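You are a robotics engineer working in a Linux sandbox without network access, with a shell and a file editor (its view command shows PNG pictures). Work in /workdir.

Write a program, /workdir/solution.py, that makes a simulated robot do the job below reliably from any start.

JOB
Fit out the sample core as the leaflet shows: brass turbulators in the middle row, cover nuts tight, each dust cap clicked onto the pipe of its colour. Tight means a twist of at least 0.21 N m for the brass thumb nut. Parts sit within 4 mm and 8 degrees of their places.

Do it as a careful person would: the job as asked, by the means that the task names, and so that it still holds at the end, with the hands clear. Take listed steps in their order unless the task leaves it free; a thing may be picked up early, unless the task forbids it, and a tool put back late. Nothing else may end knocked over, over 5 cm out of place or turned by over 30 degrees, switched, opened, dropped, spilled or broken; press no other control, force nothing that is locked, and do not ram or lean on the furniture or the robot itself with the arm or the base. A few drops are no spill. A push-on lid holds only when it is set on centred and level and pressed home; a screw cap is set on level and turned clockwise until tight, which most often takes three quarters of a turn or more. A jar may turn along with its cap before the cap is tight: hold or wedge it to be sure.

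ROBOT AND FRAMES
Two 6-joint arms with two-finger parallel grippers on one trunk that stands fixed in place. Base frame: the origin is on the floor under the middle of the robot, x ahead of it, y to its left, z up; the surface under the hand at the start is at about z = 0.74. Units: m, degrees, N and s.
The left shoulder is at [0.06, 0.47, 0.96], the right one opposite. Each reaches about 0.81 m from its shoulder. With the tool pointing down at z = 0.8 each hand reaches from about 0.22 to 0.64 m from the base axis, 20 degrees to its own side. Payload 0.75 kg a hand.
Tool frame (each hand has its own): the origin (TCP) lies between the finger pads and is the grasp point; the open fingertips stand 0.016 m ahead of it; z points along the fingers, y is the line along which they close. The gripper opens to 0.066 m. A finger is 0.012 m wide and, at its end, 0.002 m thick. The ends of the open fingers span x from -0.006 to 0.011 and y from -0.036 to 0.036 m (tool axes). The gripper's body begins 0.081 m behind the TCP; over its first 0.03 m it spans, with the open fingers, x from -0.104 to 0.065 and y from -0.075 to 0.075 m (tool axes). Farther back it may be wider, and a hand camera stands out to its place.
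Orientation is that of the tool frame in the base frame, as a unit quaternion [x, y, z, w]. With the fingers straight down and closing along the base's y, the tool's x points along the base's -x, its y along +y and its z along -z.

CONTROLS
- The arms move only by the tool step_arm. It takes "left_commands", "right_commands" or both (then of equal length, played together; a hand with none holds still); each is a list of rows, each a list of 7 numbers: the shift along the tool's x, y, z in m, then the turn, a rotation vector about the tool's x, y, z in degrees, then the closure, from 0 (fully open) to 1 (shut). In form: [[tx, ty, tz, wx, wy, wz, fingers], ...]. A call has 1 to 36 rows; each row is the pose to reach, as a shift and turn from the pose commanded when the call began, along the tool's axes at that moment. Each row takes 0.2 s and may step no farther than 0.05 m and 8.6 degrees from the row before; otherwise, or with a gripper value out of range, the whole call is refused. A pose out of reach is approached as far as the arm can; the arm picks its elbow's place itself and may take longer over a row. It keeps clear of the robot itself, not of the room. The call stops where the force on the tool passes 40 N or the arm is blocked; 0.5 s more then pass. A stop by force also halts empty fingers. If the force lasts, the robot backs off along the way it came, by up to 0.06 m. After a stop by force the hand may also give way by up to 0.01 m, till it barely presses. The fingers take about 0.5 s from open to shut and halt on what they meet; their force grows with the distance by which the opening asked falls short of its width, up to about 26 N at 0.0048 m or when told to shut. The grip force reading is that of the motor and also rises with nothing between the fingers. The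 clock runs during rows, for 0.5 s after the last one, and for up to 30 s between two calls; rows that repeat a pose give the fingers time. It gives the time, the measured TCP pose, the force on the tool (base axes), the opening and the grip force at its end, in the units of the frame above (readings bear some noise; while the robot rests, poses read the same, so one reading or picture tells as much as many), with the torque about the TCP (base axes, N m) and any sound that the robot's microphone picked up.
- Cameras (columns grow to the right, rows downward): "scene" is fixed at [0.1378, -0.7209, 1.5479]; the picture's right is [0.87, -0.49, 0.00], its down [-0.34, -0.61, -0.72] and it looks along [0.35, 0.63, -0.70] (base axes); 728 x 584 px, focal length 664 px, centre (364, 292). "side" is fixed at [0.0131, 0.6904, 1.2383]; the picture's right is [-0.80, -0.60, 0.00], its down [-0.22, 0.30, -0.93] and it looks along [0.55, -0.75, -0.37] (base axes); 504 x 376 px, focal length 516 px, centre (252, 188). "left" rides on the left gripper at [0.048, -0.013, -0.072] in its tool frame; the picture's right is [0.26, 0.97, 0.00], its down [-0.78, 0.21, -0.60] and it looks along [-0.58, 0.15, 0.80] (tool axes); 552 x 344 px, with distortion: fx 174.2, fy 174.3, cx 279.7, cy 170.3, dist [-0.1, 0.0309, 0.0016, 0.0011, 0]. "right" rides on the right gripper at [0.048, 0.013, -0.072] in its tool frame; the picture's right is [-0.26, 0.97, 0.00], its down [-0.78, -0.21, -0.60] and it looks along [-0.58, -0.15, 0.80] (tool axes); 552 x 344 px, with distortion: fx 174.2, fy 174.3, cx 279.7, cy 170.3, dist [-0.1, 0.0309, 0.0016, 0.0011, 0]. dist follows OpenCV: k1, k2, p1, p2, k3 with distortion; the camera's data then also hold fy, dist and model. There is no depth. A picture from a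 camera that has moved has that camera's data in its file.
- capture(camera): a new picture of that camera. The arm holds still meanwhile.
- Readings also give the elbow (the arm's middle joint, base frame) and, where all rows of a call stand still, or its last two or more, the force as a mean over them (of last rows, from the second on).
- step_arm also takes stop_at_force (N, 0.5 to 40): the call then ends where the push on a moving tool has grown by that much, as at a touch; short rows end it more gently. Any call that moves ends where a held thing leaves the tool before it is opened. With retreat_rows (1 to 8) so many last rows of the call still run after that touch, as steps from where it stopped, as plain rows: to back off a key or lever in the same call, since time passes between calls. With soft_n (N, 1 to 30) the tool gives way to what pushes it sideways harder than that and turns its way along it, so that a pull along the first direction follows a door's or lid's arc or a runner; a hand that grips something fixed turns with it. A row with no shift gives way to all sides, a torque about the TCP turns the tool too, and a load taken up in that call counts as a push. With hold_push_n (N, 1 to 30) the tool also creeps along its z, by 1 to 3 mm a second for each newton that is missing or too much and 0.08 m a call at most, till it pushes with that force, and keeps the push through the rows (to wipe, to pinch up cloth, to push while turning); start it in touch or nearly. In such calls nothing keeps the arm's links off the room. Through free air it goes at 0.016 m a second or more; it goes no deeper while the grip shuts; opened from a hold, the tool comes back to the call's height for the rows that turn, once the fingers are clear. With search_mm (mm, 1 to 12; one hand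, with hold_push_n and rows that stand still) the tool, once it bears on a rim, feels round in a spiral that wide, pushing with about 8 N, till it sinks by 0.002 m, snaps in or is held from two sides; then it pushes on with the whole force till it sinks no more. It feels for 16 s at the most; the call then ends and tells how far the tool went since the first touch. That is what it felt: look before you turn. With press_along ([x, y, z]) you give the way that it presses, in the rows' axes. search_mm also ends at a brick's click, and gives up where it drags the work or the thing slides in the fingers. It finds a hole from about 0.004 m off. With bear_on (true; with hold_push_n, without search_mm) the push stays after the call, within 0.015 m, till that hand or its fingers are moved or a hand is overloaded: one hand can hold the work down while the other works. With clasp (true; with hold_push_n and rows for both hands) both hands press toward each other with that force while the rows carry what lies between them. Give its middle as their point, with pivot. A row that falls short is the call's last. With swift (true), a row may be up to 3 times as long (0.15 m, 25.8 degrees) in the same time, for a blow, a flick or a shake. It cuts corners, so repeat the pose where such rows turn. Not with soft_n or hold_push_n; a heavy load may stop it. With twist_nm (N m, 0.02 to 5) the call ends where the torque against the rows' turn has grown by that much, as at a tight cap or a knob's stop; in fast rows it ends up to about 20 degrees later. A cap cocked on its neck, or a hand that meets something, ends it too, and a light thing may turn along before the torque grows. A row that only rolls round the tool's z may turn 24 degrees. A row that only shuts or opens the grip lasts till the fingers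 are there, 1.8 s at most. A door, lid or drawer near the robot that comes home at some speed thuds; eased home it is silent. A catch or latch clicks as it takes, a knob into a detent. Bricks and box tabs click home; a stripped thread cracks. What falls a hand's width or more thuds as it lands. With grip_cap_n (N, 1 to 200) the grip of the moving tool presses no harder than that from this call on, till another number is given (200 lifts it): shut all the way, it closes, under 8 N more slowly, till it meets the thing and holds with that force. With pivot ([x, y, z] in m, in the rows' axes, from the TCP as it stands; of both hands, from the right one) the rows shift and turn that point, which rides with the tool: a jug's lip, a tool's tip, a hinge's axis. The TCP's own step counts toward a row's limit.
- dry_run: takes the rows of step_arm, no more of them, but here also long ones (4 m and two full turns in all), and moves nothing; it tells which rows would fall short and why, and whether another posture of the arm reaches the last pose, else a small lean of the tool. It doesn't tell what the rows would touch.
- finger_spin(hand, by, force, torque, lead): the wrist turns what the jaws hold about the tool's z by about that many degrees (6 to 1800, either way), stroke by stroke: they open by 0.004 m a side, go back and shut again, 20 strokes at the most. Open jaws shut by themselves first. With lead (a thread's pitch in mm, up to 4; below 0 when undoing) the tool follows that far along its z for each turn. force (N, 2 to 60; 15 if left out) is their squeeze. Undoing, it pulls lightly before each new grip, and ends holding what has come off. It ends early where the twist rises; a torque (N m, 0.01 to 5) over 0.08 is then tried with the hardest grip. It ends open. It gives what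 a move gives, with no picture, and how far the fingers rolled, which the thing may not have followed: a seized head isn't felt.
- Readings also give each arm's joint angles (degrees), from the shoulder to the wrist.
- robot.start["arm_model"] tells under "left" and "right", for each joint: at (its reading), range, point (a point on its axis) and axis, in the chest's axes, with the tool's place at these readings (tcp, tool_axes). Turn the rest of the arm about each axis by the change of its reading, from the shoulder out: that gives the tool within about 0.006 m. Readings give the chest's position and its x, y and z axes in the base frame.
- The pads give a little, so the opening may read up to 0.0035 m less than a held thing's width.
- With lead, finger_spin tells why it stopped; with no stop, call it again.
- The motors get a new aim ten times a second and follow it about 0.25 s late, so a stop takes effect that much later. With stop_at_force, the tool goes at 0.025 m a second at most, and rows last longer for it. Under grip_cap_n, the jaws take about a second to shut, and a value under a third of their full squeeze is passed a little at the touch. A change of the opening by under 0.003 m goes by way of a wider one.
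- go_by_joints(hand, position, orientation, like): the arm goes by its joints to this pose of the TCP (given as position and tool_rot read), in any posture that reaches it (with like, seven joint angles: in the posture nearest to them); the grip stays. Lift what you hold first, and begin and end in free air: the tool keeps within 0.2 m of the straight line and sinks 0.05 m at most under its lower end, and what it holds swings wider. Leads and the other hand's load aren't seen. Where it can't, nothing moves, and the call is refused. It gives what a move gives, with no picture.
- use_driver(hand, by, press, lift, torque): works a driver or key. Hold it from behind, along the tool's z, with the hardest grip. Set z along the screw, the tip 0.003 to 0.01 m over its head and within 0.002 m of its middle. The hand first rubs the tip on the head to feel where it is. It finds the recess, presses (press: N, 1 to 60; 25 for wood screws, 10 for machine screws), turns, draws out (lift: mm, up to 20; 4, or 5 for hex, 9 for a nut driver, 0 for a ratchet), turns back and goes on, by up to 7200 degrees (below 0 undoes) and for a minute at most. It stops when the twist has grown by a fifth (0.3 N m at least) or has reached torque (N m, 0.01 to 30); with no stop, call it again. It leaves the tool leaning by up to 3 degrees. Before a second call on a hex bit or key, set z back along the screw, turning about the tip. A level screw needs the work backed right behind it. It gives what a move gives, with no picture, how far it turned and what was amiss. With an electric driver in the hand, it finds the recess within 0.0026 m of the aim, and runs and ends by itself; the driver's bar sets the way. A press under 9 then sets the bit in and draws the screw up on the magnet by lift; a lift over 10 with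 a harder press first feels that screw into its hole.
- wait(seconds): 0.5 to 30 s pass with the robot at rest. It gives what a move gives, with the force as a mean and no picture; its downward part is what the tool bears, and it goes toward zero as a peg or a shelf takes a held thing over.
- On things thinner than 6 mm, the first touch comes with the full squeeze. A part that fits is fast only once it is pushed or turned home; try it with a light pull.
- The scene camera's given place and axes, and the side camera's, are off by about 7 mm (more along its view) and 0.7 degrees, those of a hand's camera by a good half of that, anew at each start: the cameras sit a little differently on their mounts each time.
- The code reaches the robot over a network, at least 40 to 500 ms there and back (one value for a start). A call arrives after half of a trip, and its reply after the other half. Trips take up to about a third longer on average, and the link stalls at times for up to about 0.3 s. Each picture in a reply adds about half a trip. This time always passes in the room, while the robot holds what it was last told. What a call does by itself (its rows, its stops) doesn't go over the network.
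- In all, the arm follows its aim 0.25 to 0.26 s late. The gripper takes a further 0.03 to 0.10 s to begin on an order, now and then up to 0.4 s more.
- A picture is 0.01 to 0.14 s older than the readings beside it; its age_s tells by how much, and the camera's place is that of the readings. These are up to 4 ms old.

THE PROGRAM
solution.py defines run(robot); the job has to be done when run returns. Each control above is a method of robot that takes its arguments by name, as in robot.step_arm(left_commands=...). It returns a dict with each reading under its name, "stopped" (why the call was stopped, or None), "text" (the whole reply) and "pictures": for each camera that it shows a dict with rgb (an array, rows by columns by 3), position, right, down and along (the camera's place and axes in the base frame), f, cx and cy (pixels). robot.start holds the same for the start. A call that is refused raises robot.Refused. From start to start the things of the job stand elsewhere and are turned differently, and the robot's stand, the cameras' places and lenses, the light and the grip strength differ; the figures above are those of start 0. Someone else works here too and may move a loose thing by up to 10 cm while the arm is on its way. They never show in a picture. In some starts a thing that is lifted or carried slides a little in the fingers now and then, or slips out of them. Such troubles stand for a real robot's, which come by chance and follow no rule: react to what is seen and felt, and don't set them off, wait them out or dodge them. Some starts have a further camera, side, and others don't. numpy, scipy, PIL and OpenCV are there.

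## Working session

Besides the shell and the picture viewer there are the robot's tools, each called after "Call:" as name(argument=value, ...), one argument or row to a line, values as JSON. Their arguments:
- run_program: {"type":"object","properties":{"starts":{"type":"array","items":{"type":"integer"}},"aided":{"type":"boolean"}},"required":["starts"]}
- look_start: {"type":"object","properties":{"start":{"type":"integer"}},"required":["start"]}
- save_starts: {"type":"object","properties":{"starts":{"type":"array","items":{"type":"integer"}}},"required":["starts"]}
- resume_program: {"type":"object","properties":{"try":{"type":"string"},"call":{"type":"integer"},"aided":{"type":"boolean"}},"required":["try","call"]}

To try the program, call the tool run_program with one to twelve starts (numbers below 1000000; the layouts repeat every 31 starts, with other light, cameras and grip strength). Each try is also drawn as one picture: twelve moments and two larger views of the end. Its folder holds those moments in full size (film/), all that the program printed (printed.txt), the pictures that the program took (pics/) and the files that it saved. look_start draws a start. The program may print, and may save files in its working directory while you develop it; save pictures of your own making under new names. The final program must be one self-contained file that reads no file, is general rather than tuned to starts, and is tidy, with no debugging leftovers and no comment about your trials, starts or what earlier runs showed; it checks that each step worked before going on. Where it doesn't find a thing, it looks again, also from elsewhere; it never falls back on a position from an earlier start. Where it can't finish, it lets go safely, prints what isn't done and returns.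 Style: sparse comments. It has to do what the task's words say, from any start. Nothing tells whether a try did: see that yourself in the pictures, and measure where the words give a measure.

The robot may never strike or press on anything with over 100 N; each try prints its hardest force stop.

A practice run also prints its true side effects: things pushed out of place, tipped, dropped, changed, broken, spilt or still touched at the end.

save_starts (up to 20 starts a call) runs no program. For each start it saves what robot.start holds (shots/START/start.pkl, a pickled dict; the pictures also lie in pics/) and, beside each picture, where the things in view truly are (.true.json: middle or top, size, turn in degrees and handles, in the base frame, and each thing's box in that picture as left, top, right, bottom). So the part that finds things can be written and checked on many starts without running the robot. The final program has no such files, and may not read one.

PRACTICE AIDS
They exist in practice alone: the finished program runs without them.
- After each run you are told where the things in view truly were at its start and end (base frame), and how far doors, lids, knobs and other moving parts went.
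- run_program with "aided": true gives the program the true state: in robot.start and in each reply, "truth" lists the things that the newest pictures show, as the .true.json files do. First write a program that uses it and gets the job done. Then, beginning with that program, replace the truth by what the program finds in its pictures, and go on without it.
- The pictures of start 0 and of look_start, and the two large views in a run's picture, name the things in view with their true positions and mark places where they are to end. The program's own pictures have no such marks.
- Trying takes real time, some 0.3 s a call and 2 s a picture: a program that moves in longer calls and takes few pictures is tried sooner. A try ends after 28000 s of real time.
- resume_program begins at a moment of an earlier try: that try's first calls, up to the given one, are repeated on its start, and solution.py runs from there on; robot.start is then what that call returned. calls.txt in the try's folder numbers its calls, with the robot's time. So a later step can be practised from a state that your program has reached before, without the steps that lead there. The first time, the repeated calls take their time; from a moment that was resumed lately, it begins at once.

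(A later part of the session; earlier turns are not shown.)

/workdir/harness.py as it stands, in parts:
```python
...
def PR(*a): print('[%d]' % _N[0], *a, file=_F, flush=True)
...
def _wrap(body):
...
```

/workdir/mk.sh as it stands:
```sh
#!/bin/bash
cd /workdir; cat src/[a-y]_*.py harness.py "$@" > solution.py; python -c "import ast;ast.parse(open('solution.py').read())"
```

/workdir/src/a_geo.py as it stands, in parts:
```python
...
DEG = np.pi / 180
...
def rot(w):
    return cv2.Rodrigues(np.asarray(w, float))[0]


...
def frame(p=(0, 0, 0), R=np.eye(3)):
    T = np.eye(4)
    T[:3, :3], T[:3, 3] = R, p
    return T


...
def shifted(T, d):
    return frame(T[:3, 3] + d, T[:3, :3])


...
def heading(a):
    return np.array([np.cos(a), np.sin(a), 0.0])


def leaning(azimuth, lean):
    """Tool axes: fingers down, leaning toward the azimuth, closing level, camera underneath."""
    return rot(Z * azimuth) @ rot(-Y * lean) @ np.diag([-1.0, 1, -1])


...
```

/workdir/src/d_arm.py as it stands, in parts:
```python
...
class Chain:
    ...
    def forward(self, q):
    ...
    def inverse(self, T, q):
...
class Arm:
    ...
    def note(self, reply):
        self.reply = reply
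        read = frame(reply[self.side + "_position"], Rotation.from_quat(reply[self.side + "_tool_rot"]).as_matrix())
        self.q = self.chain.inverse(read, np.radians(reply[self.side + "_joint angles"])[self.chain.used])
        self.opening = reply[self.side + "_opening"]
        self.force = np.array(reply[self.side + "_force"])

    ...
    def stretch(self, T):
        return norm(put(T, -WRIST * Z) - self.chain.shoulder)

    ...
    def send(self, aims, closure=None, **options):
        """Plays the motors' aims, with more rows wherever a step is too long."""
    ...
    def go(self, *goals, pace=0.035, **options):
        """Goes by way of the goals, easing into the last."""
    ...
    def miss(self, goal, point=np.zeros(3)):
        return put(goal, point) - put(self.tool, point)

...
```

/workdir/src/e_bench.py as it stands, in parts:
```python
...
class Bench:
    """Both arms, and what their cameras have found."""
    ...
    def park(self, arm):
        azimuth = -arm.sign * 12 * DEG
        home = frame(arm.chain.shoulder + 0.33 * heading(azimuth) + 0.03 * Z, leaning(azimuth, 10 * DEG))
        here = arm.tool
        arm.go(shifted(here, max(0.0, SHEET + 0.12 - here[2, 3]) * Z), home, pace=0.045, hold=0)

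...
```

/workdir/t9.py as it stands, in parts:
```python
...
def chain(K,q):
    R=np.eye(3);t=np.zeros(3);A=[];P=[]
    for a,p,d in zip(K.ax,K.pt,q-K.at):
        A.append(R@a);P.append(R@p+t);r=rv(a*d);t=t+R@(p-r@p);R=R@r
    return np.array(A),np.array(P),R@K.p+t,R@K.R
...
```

```bash
cd /workdir; echo "aim(tan,yaw) | camera-read pose | vision-camread | reply-camread | wait-camread"; grep "] S " runs/009_start0/log.txt | cut -d' ' -f3-
```

```text
aim(tan,yaw) | camera-read pose | vision-camread | reply-camread | wait-camread
still | 0.00  0.00 | 0.00  0.00  0.00  0.00  0.00  0.00 | 0.29 -0.26 -0.05 -0.00  0.01  0.01 | 0.97 -0.83  0.71 -0.08 -0.06 -0.10 | 1.10 -0.50  0.99 -0.06 -0.17  0.02
still | 0.00  0.00 |-0.06  0.08  0.57 -0.00 -0.05  0.01 | 0.27 -0.21  0.00  0.00  0.01  0.02 | 1.15 -0.59  0.62 -0.06 -0.12  0.01 | 0.64 -0.42  1.13 -0.06 -0.12  0.01
waist |-0.82 -0.07 | 0.25  0.11  0.95  0.01 -0.11  0.01 |-0.05 -0.12  0.24 -0.01  0.02  0.04 | 0.40 -0.37  0.94 -0.08 -0.06  0.01 | 0.34 -0.58  1.43 -0.11 -0.08  0.11
waist |-1.64 -0.14 | 0.11  0.41  1.72  0.03 -0.16  0.03 | 0.11 -0.28  0.15 -0.07 -0.00  0.02 | 0.49 -0.89  0.96 -0.13 -0.03  0.10 | 0.76 -0.74  1.36 -0.13 -0.03  0.09
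waist |-2.46 -0.21 | 0.23  0.37  2.77  0.07 -0.26  0.03 | 0.13 -0.25  0.03 -0.00  0.02  0.02 | 0.79 -0.56  0.71 -0.17 -0.09 -0.08 | 1.08 -0.69  1.31 -0.17 -0.09 -0.08
waist |-3.28 -0.28 | 0.33 -0.56  3.78  0.06 -0.34  0.06 | 0.29 -0.30 -0.02  0.02  0.04  0.05 | 0.84 -0.77  0.68 -0.14 -0.11  0.02 | 0.85 -0.93  1.09 -0.11 -0.10 -0.09
waist |-4.10 -0.35 | 0.65 -1.70  4.45  0.08 -0.40  0.07 | 0.09 -0.19  0.02 -0.03  0.02  0.03 | 0.66 -0.65  0.70 -0.05 -0.01  0.05 | 0.69 -0.79  1.20 -0.06 -0.18 -0.12
waist |-4.92 -0.42 | 0.77 -2.82  5.14  0.04 -0.47  0.08 | 0.07 -0.22  0.06 -0.00  0.04  0.01 | 0.56 -0.57  0.69 -0.07 -0.08  0.02 | 0.57 -0.72  1.19 -0.07 -0.07  0.02
waist |-5.74 -0.49 | 0.88 -4.11  5.86  0.00 -0.55 -0.34 | 0.06 -0.18  0.04 -0.00  0.02  0.03 | 0.42 -0.60  0.89  0.00 -0.07  0.01 | 0.57 -0.73  1.39  0.00 -0.07  0.01
waist |-6.56 -0.56 | 0.77 -4.15  6.42 -0.00 -0.60 -0.36 | 0.30 -0.30  0.17 -0.00  0.03  0.02 | 0.83 -0.82  0.82  0.01 -0.03  0.03 | 0.86 -0.95  1.22 -0.04 -0.17  0.01
waist |-7.38 -0.63 | 1.02 -4.61  6.96  0.01 -0.62 -0.36 | 0.10 -0.07  0.24  0.00 -0.03  0.02 | 0.74 -0.48  0.88 -0.06 -0.14  0.01 | 0.83 -0.69  1.38 -0.06 -0.14  0.01
waist |-8.20 -0.70 | 1.08 -4.96  7.83  0.00 -0.68 -0.40 | 0.21  0.03  0.09  0.02  0.00  0.04 | 0.69 -0.15  0.71 -0.05 -0.09  0.04 | 0.70 -0.29  1.21 -0.03 -0.13 -0.00
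waist |-7.38 -0.63 | 1.39 -4.82  8.54  0.01 -0.75 -0.42 | 0.07 -0.28  0.03  0.01  0.02  0.03 | 0.63 -0.76  0.70 -0.04 -0.05  0.02 | 0.70 -0.83  1.10 -0.04 -0.05  0.02
waist |-6.56 -0.56 | 1.41 -4.97  9.08 -0.01 -0.79 -0.42 | 0.08 -0.23  0.05 -0.00  0.03  0.02 | 0.76 -0.89  0.75 -0.02 -0.02  0.01 | 0.70 -0.86  0.97 -0.09 -0.05 -0.13
waist |-5.74 -0.49 | 1.37 -5.04  9.32  0.00 -0.81 -0.51 | 0.06 -0.27  0.12 -0.05  0.04  0.02 | 0.68 -0.97  0.81 -0.03  0.01  0.11 | 0.61 -0.94  0.93 -0.10 -0.02 -0.04
waist |-4.92 -0.42 | 1.29 -5.00  9.62 -0.00 -0.81 -0.52 | 0.10 -0.20  0.09 -0.04  0.07  0.03 | 0.61 -0.91  0.73 -0.09 -0.02 -0.02 | 0.53 -0.56  1.03 -0.15 -0.17 -0.04
waist |-4.10 -0.35 | 1.18 -4.11  9.99 -0.02 -0.86 -0.52 | 0.32 -0.19  0.33 -0.01  0.04  0.04 | 0.80 -0.69  1.06 -0.14 -0.12 -0.04 | 0.86 -0.62  1.36 -0.14 -0.12 -0.04
waist |-3.28 -0.28 | 1.48 -3.16 10.65 -0.04 -0.91 -0.50 | 0.14 -0.13  0.27  0.02  0.00  0.03 | 0.64 -0.73  1.11 -0.12 -0.08 -0.07 | 0.70 -0.49  1.39 -0.11 -0.19  0.05
waist |-2.46 -0.21 | 1.54 -2.92 11.09 -0.05 -0.93 -0.48 | 0.15 -0.07  0.32 -0.01  0.04  0.02 | 0.63 -0.59  1.06 -0.10 -0.17  0.03 | 0.56 -0.53  1.16 -0.10 -0.17  0.03
waist |-1.64 -0.14 | 0.77 -0.90 10.98  0.25 -0.75 -0.10 | 0.37 -0.34  0.09 -0.00  0.05  0.04 | 0.88 -0.84  1.04 -0.13 -0.05  0.02 | 0.87 -0.70  1.24 -0.13 -0.05  0.02
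waist |-0.82 -0.07 | 1.61 -0.93 12.24  0.17 -1.02 -0.13 | 0.02 -0.36 -0.37  0.01  0.13  0.02 |-0.04 -0.75  0.08 -0.06  0.22  0.05 | 0.62 -0.61  0.66 -0.05 -0.06  0.01
waist | 0.00  0.00 | 1.50 -0.33 11.66  0.16 -1.04 -0.14 | 0.15 -0.14  0.10 -0.03  0.05  0.01 | 0.54 -0.66  0.95 -0.04 -0.05  0.02 | 0.52 -0.38  0.65 -0.04 -0.05  0.02
tang  |-0.49  0.00 | 1.26 -0.10 11.53  0.16 -1.02 -0.12 | 0.18 -0.13  0.04 -0.02  0.03 -0.01 | 0.69 -0.54  0.68 -0.03 -0.07 -0.00 | 0.60 -0.34  0.68 -0.03 -0.07 -0.00
tang  |-0.98  0.00 | 1.17  0.13 11.52  0.16 -1.01 -0.10 | 0.13 -0.22 -0.00 -0.01  0.02  0.02 | 0.62 -0.50  0.69 -0.03 -0.08 -0.02 | 0.62 -0.50  0.69 -0.03 -0.08 -0.02
tang  |-1.47  0.01 | 1.17  0.29 11.56  0.22 -1.03 -0.11 | 0.07 -0.26  0.09 -0.01  0.03  0.02 | 0.61 -0.53  0.75 -0.10 -0.06 -0.01 | 0.63 -0.63  0.83 -0.08 -0.17  0.11
tang  |-1.96  0.01 | 1.19  0.14 11.80  0.23 -1.06 -0.12 | 0.12 -0.17  0.10 -0.03  0.03  0.03 | 0.60 -0.49  0.70 -0.05 -0.12  0.02 | 0.68 -0.56  0.90 -0.05 -0.12  0.02
tang  |-2.45  0.01 | 1.29  0.07 12.05  0.23 -1.09 -0.12 | 0.10 -0.19  0.08 -0.03  0.04  0.02 | 0.58 -0.49  0.75 -0.06 -0.09  0.03 | 0.68 -0.83  1.05 -0.06 -0.09  0.03
tang  |-2.93  0.01 | 1.17 -0.36 12.05  0.22 -1.10 -0.03 | 0.20 -0.09  0.19 -0.02  0.01  0.03 | 0.75 -0.63  1.05 -0.14 -0.13 -0.11 | 0.76 -0.71  1.02 -0.03 -0.19  0.06
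tang  |-3.42  0.02 | 1.05 -0.67 11.95  0.22 -1.10 -0.05 | 0.17 -0.04  0.25 -0.01  0.01  0.03 | 0.81 -0.47  1.12 -0.03 -0.19  0.08 | 0.68 -0.62  1.02 -0.03 -0.19  0.08
tang  |-3.91  0.02 | 0.99 -0.74 12.06  0.22 -1.11 -0.04 | 0.23 -0.13  0.29 -0.02  0.03  0.04 | 0.74 -0.61  0.93 -0.14 -0.12 -0.10 | 0.89 -0.75  1.33 -0.14 -0.12 -0.10
tang  |-4.40  0.02 | 1.27 -1.28 12.66  0.22 -1.18  0.01 | 0.14 -0.07  0.16 -0.02  0.09  0.02 | 0.63 -0.48  0.84 -0.14 -0.04 -0.14 | 0.58 -0.69  0.83 -0.14 -0.04 -0.14
tang  |-4.89  0.02 | 1.17 -1.84 12.65  0.22 -1.18  0.01 | 0.15  0.01  0.15 -0.03  0.06  0.01 | 0.62 -0.31  0.93 -0.07 -0.01 -0.00 | 0.64 -0.48  0.94 -0.14 -0.05 -0.14
loop  |-4.89  0.02 | 1.83 -2.34 14.25  0.22 -1.32  0.02 | 0.08 -0.21  0.23  0.01  0.06  0.02 | 0.51 -0.56  1.02 -0.13 -0.01 -0.03 | 0.67 -0.66  1.40 -0.06 -0.15 -0.06
loop  |-4.89  0.02 | 2.28 -2.25 15.55  0.22 -1.40 -0.03 | 0.07 -0.18  0.04  0.01  0.06  0.04 | 0.55 -0.53  0.60 -0.06 -0.07 -0.01 | 0.65 -0.75  0.81 -0.16 -0.12 -0.05
loop  |-4.89  0.02 | 2.53 -2.47 15.92  0.22 -1.45 -0.05 | 0.05 -0.15  0.08  0.02  0.08  0.04 | 0.54 -0.53  0.64 -0.16 -0.07 -0.04 | 0.62 -0.74  0.94 -0.16 -0.07 -0.04
loop  |-4.89  0.02 | 2.42 -1.82 16.04  0.22 -1.46 -0.03 | 0.21 -0.10  0.13  0.03  0.04  0.03 | 0.74 -0.35  0.83 -0.17 -0.06 -0.06 | 0.60 -0.49  0.73 -0.17 -0.06 -0.06
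loop  |-4.89  0.02 | 2.20 -2.92 15.68  0.23 -1.42 -0.01 | 0.24 -0.27  0.22  0.02  0.04  0.02 | 0.57 -0.72  1.18 -0.16 -0.10 -0.07 | 0.44 -0.88  0.98 -0.13 -0.08 -0.17
loop  |-4.89  0.02 | 1.78 -2.45 15.20  0.22 -1.36  0.00 | 0.35 -0.07  0.11 -0.00  0.05  0.02 | 1.00 -0.55  0.86 -0.08 -0.07  0.00 | 0.96 -0.91  0.96 -0.16 -0.16 -0.08
```

```bash
cd /workdir; cat > x2.py <<'E'
def body(robot):
    B=Bench(robot);L,R=B.arms;rng=np.random.default_rng(3);a=L
    B.park(R)
    T=L.tool;L.note(robot.go_by_joints(hand='left',position=T[:3,3].tolist(),orientation=Rotation.from_matrix(T[:3,:3]).as_quat().tolist(),like=L.reply['left_joint angles']));L.aim=L.chain.inverse(T,L.q);PR('sync',(L.aim-L.q)/DEG,L.reply['time_s'])
    LEAD=np.array([[-.17,-2.3,-.3,-.15,-.2,-.2],[.17,.3,.3,.15,.2,.2]])*DEG;L.lead=LEAD.copy();CEN=np.array([0,-.3,0,0,0,0])*DEG
    for trial in range(28):
        var=trial%4
        if var==0: r=rng.uniform(.62,.73);az=rng.uniform(-50,-30)*DEG;sw=rng.uniform(-15,0)*DEG;th=45*DEG
        p=L.chain.shoulder+r*heading(az);p[2]=.895
        G=frame(p,leaning(az+sw,th))
        while L.stretch(G)>.592: th+=DEG;G=frame(p,leaning(az+sw,th))
        poi=G[:3,:3].T@(-.075*Z);Rz=rot(-Z*az);err=lambda G:Rz@L.miss(G,poi)*1e3
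        L.go(shifted(G,.06*Z+rng.normal(size=3)*.02),hold=0)
        H=[]
        L.go(shifted(G,.03*Z),hold=0);L.go(shifted(G,.012*Z),pace=.006,hold=2);H.append(err(shifted(G,.012*Z)))
        def cart(d,n=2,hold=1):
            A=L.chain.forward(L.aim)[0];aims=[L.chain.inverse(shifted(A,d*(k+1)/n),L.aim) for k in range(n)];L.send(aims+aims[-1:]*hold)
        if var in(0,2):
            for h in(.008,.004,0,-.01):
                Gh=shifted(G,h*Z);L.go(Gh,pace=.003,hold=2 if var==0 else 1)
                H.append(err(Gh))
                if var==2 and h==.008: L.lead[:,3:]=0
            L.lead=LEAD.copy()
        elif var==1:
            last=.012;t=heading(az+np.pi/2)
            for h in(.008,.004,0,-.01):
                e=L.miss(shifted(G,last*Z),poi);d=.8*e*(X+Y)+(h-last+.5*e[2])*Z
                et=e@t;lag=(L.aim-L.q)[0]*-1*r
                want=np.sign(et)*.0018+et if abs(et)>.0004 else lag*.5
                d=d-t*(d@t)+t*(want-lag);cart(d,2 if h>=0 else 4);last=h;H.append(err(shifted(G,h*Z)))
        else:
            t=heading(az+np.pi/2);u=heading(az);last=.012
            for h in(.008,.004,0,-.01):
                A=L.chain.forward(L.aim)[0];e=L.miss(shifted(G,last*Z),poi)
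                d=(.8*e if h<.008 else e*Z+.8*u*(e@u))*np.array([1,1,.6])+(h-last)*Z;last=h
                amp=[.004,-.0035,.003,-.0026,.0022,-.0018,.0014,-.001,0,0] if h>=0 else [0]*5
                L.send([L.chain.inverse(shifted(A,d*min(1,(k+1)/4)+w*t),L.aim) for k,w in enumerate(amp)]);H.append(err(shifted(G,h*Z)))
        PR('R',var,'%.0f'%(L.q[2]/DEG),' | '.join(' '.join('%5.2f'%x for x in w) for w in H))
run=_wrap(body)
E
./mk.sh x2.py
```

```text
(no output)
```

Call:
run_program(
  starts=[0,9],
  aided=true,
)

```text
start 0: the program ran to its end; ended at 46 s after 30 calls; force stops 0; side effects: none; picture: runs/010_start0/film.png
truly, at the start (base frame, m): steel turbulator middle [0.429, 0.25, 0.786], turned -86.0 degrees; steel turbulator middle [0.447, 0.172, 0.786], turned -77.0 degrees; steel turbulator middle [0.473, 0.261, 0.786], turned -68.0 degrees; steel turbulator middle [0.483, 0.222, 0.786], turned -86.0 degrees; steel turbulator middle [0.527, 0.232, 0.786], turned -77.0 degrees; steel turbulator middle [0.537, 0.194, 0.786], turned -68.0 degrees; steel turbulator middle [0.563, 0.282, 0.786], turned -86.0 degrees; steel turbulator middle [0.572, 0.243, 0.786], turned -77.0 degrees; brass turbulator middle [0.438, 0.211, 0.786], turned -68.0 degrees; brass turbulator middle [0.492, 0.183, 0.786], turned -86.0 degrees; brass turbulator middle [0.518, 0.271, 0.786], turned -77.0 degrees; header gasket middle [0.502, -0.328, 0.757], turned -75.0 degrees; header cover middle [0.675, -0.349, 0.765], turned -96.0 degrees; brass thumb nut middle [0.377, -0.04, 0.747], turned -120.0 degrees; brass thumb nut middle [0.282, -0.318, 0.747], turned -72.0 degrees; red dust cap middle [0.322, -0.043, 0.748], turned -20.0 degrees
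truly, at the end (base frame, m): steel turbulator middle [0.429, 0.25, 0.786], turned -86.0 degrees; steel turbulator middle [0.447, 0.172, 0.786], turned -77.0 degrees; steel turbulator middle [0.473, 0.261, 0.786], turned -68.0 degrees; steel turbulator middle [0.483, 0.222, 0.786], turned -86.0 degrees; steel turbulator middle [0.527, 0.232, 0.786], turned -77.0 degrees; steel turbulator middle [0.537, 0.194, 0.786], turned -68.0 degrees; steel turbulator middle [0.563, 0.282, 0.786], turned -86.0 degrees; steel turbulator middle [0.572, 0.243, 0.786], turned -77.0 degrees; brass turbulator middle [0.438, 0.211, 0.786], turned -68.0 degrees; brass turbulator middle [0.492, 0.183, 0.786], turned -86.0 degrees; brass turbulator middle [0.518, 0.271, 0.786], turned -77.0 degrees; header gasket middle [0.502, -0.328, 0.757], turned -75.0 degrees; header cover middle [0.675, -0.349, 0.765], turned -96.0 degrees; brass thumb nut middle [0.377, -0.04, 0.747], turned -120.0 degrees; brass thumb nut middle [0.282, -0.318, 0.747], turned -72.0 degrees; red dust cap middle [0.322, -0.043, 0.748], turned -20.0 degrees
(size=3)*.02),hold=0)
    ~~~~^^^^^^^^^^^^^^^^^^^^^^^^^^^^^^^^^^^^^^^^^^^^^^^^
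  File "solution.py", line 549, in go
    return self.follow(poses, **options)
           ~~~~~~~~~~~^^^^^^^^^^^^^^^^^^
  File "solution.py", line 530, in follow
    for q in self.joints(poses):
             ~~~~~~~~~~~^^^^^^^
  File "solution.py", line 503, in joints
    q = self.chain.inverse(T, path[-1] + self.offset) - self.offset
        ~~~~~~~~~~~~~~~~~~^^^^^^^^^^^^^^^^^^^^^^^^^^^
  File "solution.py", line 440, in inverse
    raise Trouble("a pose is out of reach")
<run_path>.Trouble: a pose is out of reach

start 9: the program ran to its end; ended at 43 s after 30 calls; force stops 0; side effects: none; picture: runs/010_start9/film.png
truly, at the start (base frame, m): steel turbulator middle [0.394, 0.232, 0.786], turned -107.0 degrees; steel turbulator middle [0.383, 0.153, 0.786], turned -98.0 degrees; steel turbulator middle [0.44, 0.225, 0.786], turned -89.0 degrees; steel turbulator middle [0.434, 0.186, 0.786], turned -107.0 degrees; steel turbulator middle [0.48, 0.179, 0.786], turned -98.0 degrees; steel turbulator middle [0.474, 0.14, 0.786], turned -89.0 degrees; steel turbulator middle [0.531, 0.212, 0.786], turned -107.0 degrees; steel turbulator middle [0.525, 0.173, 0.786], turned -98.0 degrees; brass turbulator middle [0.388, 0.193, 0.786], turned -89.0 degrees; brass turbulator middle [0.428, 0.146, 0.786], turned -107.0 degrees; brass turbulator middle [0.485, 0.219, 0.786], turned -98.0 degrees; header gasket middle [0.429, -0.325, 0.757], turned -70.0 degrees; header cover middle [0.644, -0.363, 0.765], turned -79.0 degrees; brass thumb nut middle [0.373, -0.041, 0.747], turned -114.0 degrees; brass thumb nut middle [0.418, -0.105, 0.747], turned -69.0 degrees; red dust cap middle [0.474, 0.07, 0.748], turned -65.0 degrees
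truly, at the end (base frame, m): steel turbulator middle [0.394, 0.232, 0.786], turned -107.0 degrees; steel turbulator middle [0.383, 0.153, 0.786], turned -98.0 degrees; steel turbulator middle [0.44, 0.225, 0.786], turned -89.0 degrees; steel turbulator middle [0.434, 0.186, 0.786], turned -107.0 degrees; steel turbulator middle [0.48, 0.179, 0.786], turned -98.0 degrees; steel turbulator middle [0.474, 0.14, 0.786], turned -89.0 degrees; steel turbulator middle [0.531, 0.212, 0.786], turned -107.0 degrees; steel turbulator middle [0.525, 0.173, 0.786], turned -98.0 degrees; brass turbulator middle [0.388, 0.193, 0.786], turned -89.0 degrees; brass turbulator middle [0.428, 0.146, 0.786], turned -107.0 degrees; brass turbulator middle [0.485, 0.219, 0.786], turned -98.0 degrees; header gasket middle [0.429, -0.325, 0.757], turned -70.0 degrees; header cover middle [0.644, -0.363, 0.765], turned -79.0 degrees; brass thumb nut middle [0.373, -0.041, 0.747], turned -114.0 degrees; brass thumb nut middle [0.418, -0.105, 0.747], turned -69.0 degrees; red dust cap middle [0.474, 0.07, 0.748], turned -65.0 degrees
(size=3)*.02),hold=0)
    ~~~~^^^^^^^^^^^^^^^^^^^^^^^^^^^^^^^^^^^^^^^^^^^^^^^^
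  File "solution.py", line 549, in go
    return self.follow(poses, **options)
           ~~~~~~~~~~~^^^^^^^^^^^^^^^^^^
  File "solution.py", line 530, in follow
    for q in self.joints(poses):
             ~~~~~~~~~~~^^^^^^^
  File "solution.py", line 503, in joints
    q = self.chain.inverse(T, path[-1] + self.offset) - self.offset
        ~~~~~~~~~~~~~~~~~~^^^^^^^^^^^^^^^^^^^^^^^^^^^
  File "solution.py", line 440, in inverse
    raise Trouble("a pose is out of reach")
<run_path>.Trouble: a pose is out of reach
```

```bash
cd /workdir; grep -h -E "sync|Trace|>>" runs/010_start*/log.txt;  grep -h "] R " runs/010_start0/log.txt | cut -d' ' -f3- | sort -s -k1,1; python - <<'E'
import glob,numpy as np
np.set_printoptions(precision=2,suppress=True,linewidth=200)
for f in glob.glob('/workdir/runs/010_start*/log.txt'):
  R=np.array([[float(x) for x in l.split('] R ')[1].replace('|','').split()] for l in open(f) if '] R ' in l])
  for v in range(4): print(v,np.sqrt((R[R[:,0]==v,2:]**2).mean(0)))
E
```

```text
[2] sync [ 0.03 -0.18  0.07 -0.01 -0.05  0.03] 3.7
[30] Traceback (most recent call last):
[2] sync [ 0.04 -0.2   0.04 -0.03 -0.09 -0.07] 4.0
[30] Traceback (most recent call last):
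0 82  5.29  0.47  9.58 |  1.30 -0.99  2.20 |  1.80  0.10  5.40 |  1.91  0.36  6.70 |  4.20 -0.64  9.28
1 80  4.05 -1.07  9.99 |  3.92 -1.29  8.98 |  0.38  0.82  5.58 |  0.07  0.47  2.08 | -1.43 -0.61 -2.42
2 83  3.60  1.14  9.78 |  2.58  0.46  6.40 |  2.32  1.27  2.20 |  4.72  1.06 10.98 |  4.74  0.72  9.88
3 80  5.41 -1.07 10.48 |  2.10  1.42  7.88 |  1.05  1.76  4.87 |  0.21 -0.08  2.17 | -1.69  0.05 -2.52
0 [5.29 0.47 9.58 1.3  0.99 2.2  1.8  0.1  5.4  1.91 0.36 6.7  4.2  0.64 9.28]
1 [4.05 1.07 9.99 3.92 1.29 8.98 0.38 0.82 5.58 0.07 0.47 2.08 1.43 0.61 2.42]
2 [ 3.6   1.14  9.78  2.58  0.46  6.4   2.32  1.27  2.2   4.72  1.06 10.98  4.74  0.72  9.88]
3 [ 5.41  1.07 10.48  2.1   1.42  7.88  1.05  1.76  4.87  0.21  0.08  2.17  1.69  0.05  2.52]
0 [4.45 0.71 8.89 2.5  1.01 3.9  2.96 0.55 8.29 2.76 0.62 5.4  5.04 1.2  9.98]
1 [ 4.41  1.78  9.48  4.32  0.66 10.07  0.07  0.3   4.78  0.1   0.7   2.67  1.59  0.31  1.52]
2 [ 3.99  0.95 11.08  2.    1.53  5.79  2.36  0.73  3.    2.06  0.35  7.09  4.96  0.07  9.48]
3 [ 4.92  1.72 11.08  2.93  2.07  8.68  0.29  1.14  4.37  0.3   0.    2.27  1.71  0.27  2.02]
```

```bash
cd /workdir; ls; ls src runs; wc -l src/*; cat src/a_geo.py src/b_view.py
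```

```text
arm0.py
body.py
bundle.py
cam.py
corefits.pkl
cores.pkl
dev.py
harness.py
head.py
kin.py
kinfit.pkl
mk.sh
mont.py
pics
runs
shots
solution.py
src
start0
t1.py
t10.py
t11.py
t12.py
t13.py
t2.py
t3.py
t4.py
t5.py
t6.py
t7.py
t8.py
t9.py
v
x1.py
x2.py
runs:
003_start0
004_start0
004_start2
004_start9
005_start0
005_start13
005_start2
005_start9
006_start21
006_start4
006_start9
007_start0
007_start2
007_start9
008_start0
009_start0
010_start0
010_start9

src:
a_geo.py
b_view.py
c_parts.py
d_arm.py
e_bench.py
   96 src/a_geo.py
  255 src/b_view.py
   49 src/c_parts.py
  209 src/d_arm.py
   86 src/e_bench.py
  695 total
"""Fits out the sample core: turbulators, gasket, cover, thumb nuts and dust caps.

The joints are soft and the readings are off, so every grasp and every seating is steered by
the hand's camera: edge models of the parts are fitted to its pictures.
"""
import cv2
import numpy as np
from scipy.spatial.transform import Rotation

MM = 1e-3
DEG = np.pi / 180
X, Y, Z = np.eye(3)


class Trouble(Exception):
    """A step did not work out."""


# ---------------------------------------------------------------- frames

def rot(w):
    return cv2.Rodrigues(np.asarray(w, float))[0]


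def rotvec(R):
    return Rotation.from_matrix(R).as_rotvec()


def squared_up(M):
    u, _, v = np.linalg.svd(np.asarray(M, float))
    return u @ v


def frame(p=(0, 0, 0), R=np.eye(3)):
    T = np.eye(4)
    T[:3, :3], T[:3, 3] = R, p
    return T


def flat(p, yaw=0.0):
    return frame(p, rot(Z * yaw))


def inv(T):
    return frame(-T[:3, :3].T @ T[:3, 3], T[:3, :3].T)


def put(T, P):
    return np.asarray(P, float) @ T[:3, :3].T + T[:3, 3]


def twist(x):
    return frame(x[:3], rot(x[3:]))


def untwist(T):
    return np.r_[T[:3, 3], rotvec(T[:3, :3])]


def shifted(T, d):
    return frame(T[:3, 3] + d, T[:3, :3])


def yaw_of(T):
    return np.arctan2(T[1, 0], T[0, 0])


def tilt_of(T):
    return np.arccos(np.clip(T[2, 2], -1, 1))


def wrap(a, period=2 * np.pi):
    return (a + period / 2) % period - period / 2


def unit(v):
    return v / np.maximum(np.linalg.norm(v, axis=-1, keepdims=True), 1e-12)


def norm(v):
    return float(np.linalg.norm(v))


def heading(a):
    return np.array([np.cos(a), np.sin(a), 0.0])


def leaning(azimuth, lean):
    """Tool axes: fingers down, leaning toward the azimuth, closing level, camera underneath."""
    return rot(Z * azimuth) @ rot(-Y * lean) @ np.diag([-1.0, 1, -1])


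def sigmas(shift, turn):
    return np.r_[np.ones(3) * shift, np.ones(3) * turn]


# ---------------------------------------------------------------- pictures and edge fitting

LIGHT, WARM, GREEN, RED, BLUE, YELLOW = range(6)
HUES = np.array([[0.3, 0.4, 0.3], [1.0, -0.6, -0.4], [-1.0, 1.0, 0.0], [1.0, -1.0, 0.0],
                 [-0.5, -0.5, 1.0], [0.7, 0.3, -1.0]], np.float32)


def logs(light):
    return np.log(light + 0.006) / 2.2


class View:
    """One picture, with its lens and its camera's place: as read, and as best known."""

    def __init__(self, pic):
        self.rgb = np.ascontiguousarray(pic["rgb"])
        self.read = frame(pic["position"], squared_up(np.transpose([pic["right"], pic["down"], pic["along"]])))
        self.pose = self.read
        self.f = np.array([pic["f"], pic.get("fy", pic["f"])], float)
        self.c = np.array([pic["cx"], pic["cy"]], float) - 0.5
        self.dist = np.array(pic.get("dist", np.zeros(5)), float)
        self.size = np.array(self.rgb.shape[1::-1])
        self.hidden = np.zeros(self.rgb.shape[:2], np.uint8)
        self.light = (self.rgb.astype(np.float32) / 255) ** 2.2
        self.maps = {}

    def project(self, P):
        z = np.maximum(P[..., 2], 1e-3)
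        x, y = np.clip(P[..., 0] / z, -3, 3), np.clip(P[..., 1] / z, -3, 3)
        k1, k2, p1, p2, k3 = self.dist
        r = x * x + y * y
        g = 1 + r * (k1 + r * (k2 + r * k3))
        bent = np.stack([x * g + 2 * p1 * x * y + p2 * (r + 2 * x * x),
                         y * g + p1 * (r + 2 * y * y) + 2 * p2 * x * y], -1)
        return bent * self.f + self.c

    def rays(self, uv):
        K = np.array([[self.f[0], 0, self.c[0]], [0, self.f[1], self.c[1]], [0, 0, 1]])
        uv = np.asarray(uv, float)
        n = cv2.undistortPointsIter(uv.reshape(-1, 1, 2), K, self.dist, None, None, (3, 40, 1e-8))
        return np.concatenate([n.reshape(uv.shape), np.ones(uv.shape[:-1] + (1,))], -1)

    def sees(self, uv, margin=3):
        inside = np.all((uv > margin) & (uv < self.size - 1 - margin), -1)
        i = np.clip(np.rint(uv).astype(int), 0, self.size - 1)
        return inside & (self.hidden[i[..., 1], i[..., 0]] == 0)

    def hide(self, P, margin=1):
        """Marks as hidden what lies behind the hull of these points (camera frame)."""
        uv = np.clip(self.project(P[P[:, 2] > 2 * MM]), -2000, 2000)
        if len(uv) > 2:
            hull = cv2.convexHull(np.rint(uv * 8).astype(np.int32))
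            cv2.fillConvexPoly(self.hidden, hull, 1, shift=3)
            cv2.polylines(self.hidden, [hull], True, 1, 2 * margin + 1, shift=3)

    def hues(self, blur):
        if blur not in self.maps:
            self.maps[blur] = logs(cv2.GaussianBlur(self.light, (0, 0), blur)) @ HUES.T
        return self.maps[blur]

    def sample(self, uv):
        m = uv.reshape(len(uv), -1, 2).astype(np.float32)
        got = cv2.remap(self.light, m, None, cv2.INTER_LINEAR, borderMode=cv2.BORDER_REPLICATE)
        return got.reshape(uv.shape[:-1] + (3,))

    def plan_view(self, T, half, step):
        """The plane z = 0 of T (in the camera's frame) seen square on; rows run along its x."""
        xs, ys = (np.arange(-h, h + step / 2, step) for h in half)
        grid = np.stack(np.broadcast_arrays(xs[:, None], ys[None, :], 0.0), -1)
        uv = self.project(put(T, grid))
        return self.sample(uv), self.sees(uv, 1), grid


class Edges:
    """Points on a model's outlines, each with its tangent, its outward side and the hue that falls there."""

    def __init__(self):
        self.parts = []

    def add(self, P, tangent, out, hue, fall, tag=0):
        n = len(P)
        if n:
            self.parts.append(np.column_stack([P, np.broadcast_to(tangent, (n, 3)), np.broadcast_to(out, (n, 3)),
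                                               np.full(n, hue), np.full(n, fall), np.full(n, tag)]))

    def line(self, a, b, out, hue, fall, step=5 * MM, tag=0):
        a, b = np.asarray(a, float), np.asarray(b, float)
        n = max(2, int(norm(b - a) / step))
        self.add(a + (np.arange(n)[:, None] + 0.5) / n * (b - a), unit(b - a), out, hue, fall, tag)

    def circle(self, centre, radius, hue, fall, n=20, facing=None, tag=0):
        a = (np.arange(n) + 0.5) * 2 * np.pi / n
        out = np.column_stack([np.cos(a), np.sin(a), np.zeros(n)])
        if facing is not None:
            out = out[out @ unit(facing * (X + Y)) > 0.15]
        self.add(np.asarray(centre) + radius * out, np.cross(Z, out), out, hue, fall, tag)

    def flanks(self, eye, foot, height, radius, hue, fall, step=2 * MM, tag=0):
        """The two sides of an upright cylinder as seen from the eye."""
        to_eye = (eye - foot) * (X + Y)
        if norm(to_eye) > 1.5 * radius:
            for sign in (-1, 1):
                out = rot(Z * sign * np.arccos(radius / norm(to_eye))) @ unit(to_eye)
                self.line(foot + radius * out, foot + radius * out + height * Z, out, hue, fall, step, tag)

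    def drum(self, eye, foot, height, radius, hue, fall, n=36, tag=0):
        """The whole outline of an upright cylinder seen from above."""
        foot = np.asarray(foot, float)
        if norm((eye - foot)[:2]) < radius:
            return self.circle(foot + height * Z, radius, hue, fall, n, tag=tag)
        self.circle(foot + height * Z, radius, hue, fall, n, foot - eye, tag)
        self.circle(foot, radius, hue, fall, n, eye - foot, tag)
        self.flanks(eye, foot, height, radius, hue, fall, tag=tag)

    def slab(self, eye, half, low, high, hue, fall, step=5 * MM, window=False, tag=0):
        """The outline of a flat box, or of a window in one, seen from above."""
        for out, along, d, w in ((X, Y, *half), (-X, Y, *half), (Y, X, *half[::-1]), (-Y, X, *half[::-1])):
            near = (eye @ out > d) != window
            mid = d * out + (low if near else high) * Z
            ends = (w - 2 * MM) * along
            self.line(mid - ends, mid + ends, -out if window else out, hue, fall, step, tag)

    def done(self):
        e = np.vstack(self.parts)
        self.P, self.tangent, self.out = e[:, :3], e[:, 3:6], e[:, 6:9]
        self.hue, self.fall, self.tag = e[:, 9].astype(int), e[:, 10], e[:, 11].astype(int)
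        return self


class Fit:
    """A model's pose in the camera's frame, and how much of its outline was found."""

    def __init__(self, T, found, shown, tag, rms, cov):
        self.T, self.found, self.shown, self.tag, self.rms, self.cov = T, found, shown, tag, rms, cov
        self.count = int(found.sum())
        self.share = self.count / max(int(shown.sum()), 1)


def edges_of(model, T):
    return model(inv(T)[:3, 3]).done()


def find_edges(view, T, e, reach):
    """Looks across each model edge for the nearest fitting step in its hue."""
    P = put(T, e.P)
    uv = view.project(P)
    along = unit(view.project(P + 1e-4 * e.tangent @ T[:3, :3].T) - uv)
    across = np.column_stack([-along[:, 1], along[:, 0]])
    across *= np.sign(np.sum(across * (view.project(P + 1e-4 * e.out @ T[:3, :3].T) - uv), 1))[:, None]
    shown = view.sees(uv) & view.sees(uv + 1.5 * across) & view.sees(uv - 1.5 * across) & (P[:, 2] > 0.01)
    s = np.arange(-np.ceil(reach) - 4, np.ceil(reach) + 4.1, 0.5)
    line = uv[:, None] + s[:, None] * across[:, None]
    light = sum(view.sample(line + k * along[:, None]) for k in (-0.8, 0, 0.8)) / 3
    hue = np.einsum("nsc,nc->ns", logs(light), HUES[e.hue])
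    drop = np.zeros_like(hue)
    drop[:, 3:-3] = (hue[:, :-6] + hue[:, 1:-5] + hue[:, 2:-4] - hue[:, 4:-2] - hue[:, 5:-1] - hue[:, 6:]) / 3
    drop /= e.fall[:, None]
    peak = (drop >= np.roll(drop, 1, 1)) & (drop > np.roll(drop, -1, 1)) & (drop > 0.2) & (np.abs(s) < reach + 1)
    merit = np.minimum(drop, 1.0) * np.exp(-0.5 * (s / (0.8 * reach)) ** 2) * peak
    k, rows = merit.argmax(1), np.arange(len(P))
    offset = s[k]
    for _ in range(2):  # the edge lies where the light is halfway between that of its two sides
        mid = np.rint((offset - s[0]) / 0.5).astype(int)
        near = light[rows[:, None], np.clip(mid[:, None] + np.arange(-5, 6), 0, len(s) - 1)]
        a, b = near[:, :2].mean(1), near[:, -2:].mean(1)
        w = HUES[e.hue] / ((a + b) / 2 + 0.006)
        span = np.sum((a - b) * w, 1)
        part = np.einsum("nsc,nc->ns", near[:, 2:-2] - b[:, None], w) / np.where(abs(span) > 1e-3, span, 1)[:, None]
        offset = np.clip(s[0] + 0.5 * (mid + np.clip(part, 0, 1).sum(1) - 3.5), s[k] - 1.5, s[k] + 1.5)
    found = shown & (merit[rows, k] > 0) & view.sees(uv + offset[:, None] * across)
    return uv + offset[:, None] * across, across, np.minimum(drop[rows, k], 1.0) * found, shown


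def refine(view, model, T, sigma, reaches=(5, 3, 2, 1.5), prior=None):
    """Gauss-Newton fit of a model's pose to the edges in a picture; sigma is how well the prior is known."""
    prior = T if prior is None else prior
    sigma = np.maximum(sigma, 1e-7)
    for reach in reaches:
        e = edges_of(model, T)
        target, across, strength, shown = find_edges(view, T, e, reach)
        for scale in (0.5 * reach, 0.3 * reach, 0.25 * reach):
            uv = view.project(put(T, e.P))
            miss = np.sum((target - uv) * across, 1)
            J = np.column_stack([np.sum((view.project(put(T @ twist(d), e.P)) - uv) * across, 1) / 1e-6
                                 for d in np.eye(6) * 1e-6])
            w = strength / (1 + (miss / scale) ** 2) ** 2 / (0.5 + 0.5 * scale) ** 2
            H = J.T @ (J * w[:, None]) + np.diag(sigma ** -2.0)
            T = T @ twist(np.linalg.solve(H, J.T @ (w * miss) + untwist(inv(T) @ prior) / sigma ** 2))
    miss = np.sum((target - view.project(put(T, e.P))) * across, 1)
    found = (strength > 0.25) & (np.abs(miss) < 0.9)
    rms = float(np.sqrt(np.mean(miss[found] ** 2))) if found.any() else 9.0
    return Fit(T, found, shown, e.tag, rms, np.linalg.inv(H))


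def search(view, model, T, draw, gap=2.5 * MM, count=700, rounds=5, seed=0):
    """Coarse search: poses drawn about T are bred toward the best contrast across the model's edges."""
    rng = np.random.default_rng(seed)
    e = edges_of(model, T)
    uv = view.project(put(T, e.P))
    pick = np.flatnonzero(np.all((uv > -40) & (uv < view.size + 40), 1))
    if len(pick) < 8:
        return T
    pick = rng.permutation(pick)[:140]
    P = np.stack([e.P[pick] - gap * e.out[pick], e.P[pick] + gap * e.out[pick]]).reshape(-1, 3)
    hues = view.hues(1.0)
    z = rng.normal(size=(3 * count, draw.shape[1]))
    z[0] = 0
    for k in range(rounds):
        x = z @ draw.T
        R = T[:3, :3] @ Rotation.from_rotvec(x[:, 3:]).as_matrix()
        Q = P.astype(np.float32) @ R.transpose(0, 2, 1).astype(np.float32) + put(T, x[:, :3])[:, None]
        uv = view.project(Q).reshape(len(z), 2, -1, 2)
        i = np.clip(np.rint(uv).astype(int), 0, view.size - 1)
        value = hues[i[..., 1], i[..., 0], e.hue[pick]]
        seen = view.sees(uv, 1).all(1)
        gain = np.where(seen, np.clip((value[:, 0] - value[:, 1]) / e.fall[pick], -0.5, 1), 0.25)
        score = gain.sum(1) - 0.5 * np.sum(z * z, 1)
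        best = z[np.argsort(-score)[:max(3, 24 >> k)]]
        z = best[rng.integers(len(best), size=count)] + rng.normal(size=(count, z.shape[1])) * 0.3 * 0.62 ** k
        z[:len(best)] = best
    return T @ twist(draw @ best[0])


def spread(T, sigma, swing):
    """Columns that span where a thing may appear: its own doubt, and the camera's swinging about the hand."""
    R, p = T[:3, :3], T[:3, 3] - 0.09 * Z
    return np.column_stack([np.diag(sigma)] + [swing * np.r_[R.T @ np.cross(a, p), R.T @ a] for a in np.eye(3)])


def scan(view, model, centre, half, yaws, gap=4 * MM, step=2.5 * MM, keep=4):
    """Slides a flat model over a level patch of the room and gives its likeliest places."""
    pad = int(0.14 / step)
    light, seen, grid = view.plan_view(inv(view.pose) @ frame(centre), np.add(half, pad * step), step)
    hues = logs(cv2.GaussianBlur(light, (0, 0), 0.8)) @ HUES.T
    hues[~seen] = np.nan
    hues = np.ascontiguousarray(hues.transpose(2, 0, 1))
    rows, cols = np.subtract(seen.shape, 2 * pad)
    best, turn = np.full((rows, cols), -1e9), np.zeros((rows, cols))
    for yaw in yaws:
        e = edges_of(model, flat(-Z, yaw))
        pick = np.flatnonzero(np.abs(e.P[:, 2]) < 5 * MM)
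        score = np.zeros((rows, cols), np.float32)
        for n in pick[::1 + len(pick) // 110]:
            (a, b), (c, d) = (pad + np.rint(put(flat(0, yaw), e.P[n] + g * e.out[n])[:2] / step).astype(int)
                              for g in (-gap, gap))
            gain = (hues[e.hue[n], a:a + rows, b:b + cols] - hues[e.hue[n], c:c + rows, d:d + cols]) / e.fall[n]
            score += np.nan_to_num(np.clip(gain, -0.5, 1), nan=0.1)
        turn[score > best] = yaw
        best = np.maximum(best, score)
    places = []
    for _ in range(keep):
        i, j = np.unravel_index(best.argmax(), best.shape)
        places.append(flat(centre + grid[i + pad, j + pad], turn[i, j]))
        best[max(i - 5, 0):i + 6, max(j - 5, 0):j + 6] = -1e9
    return places
```

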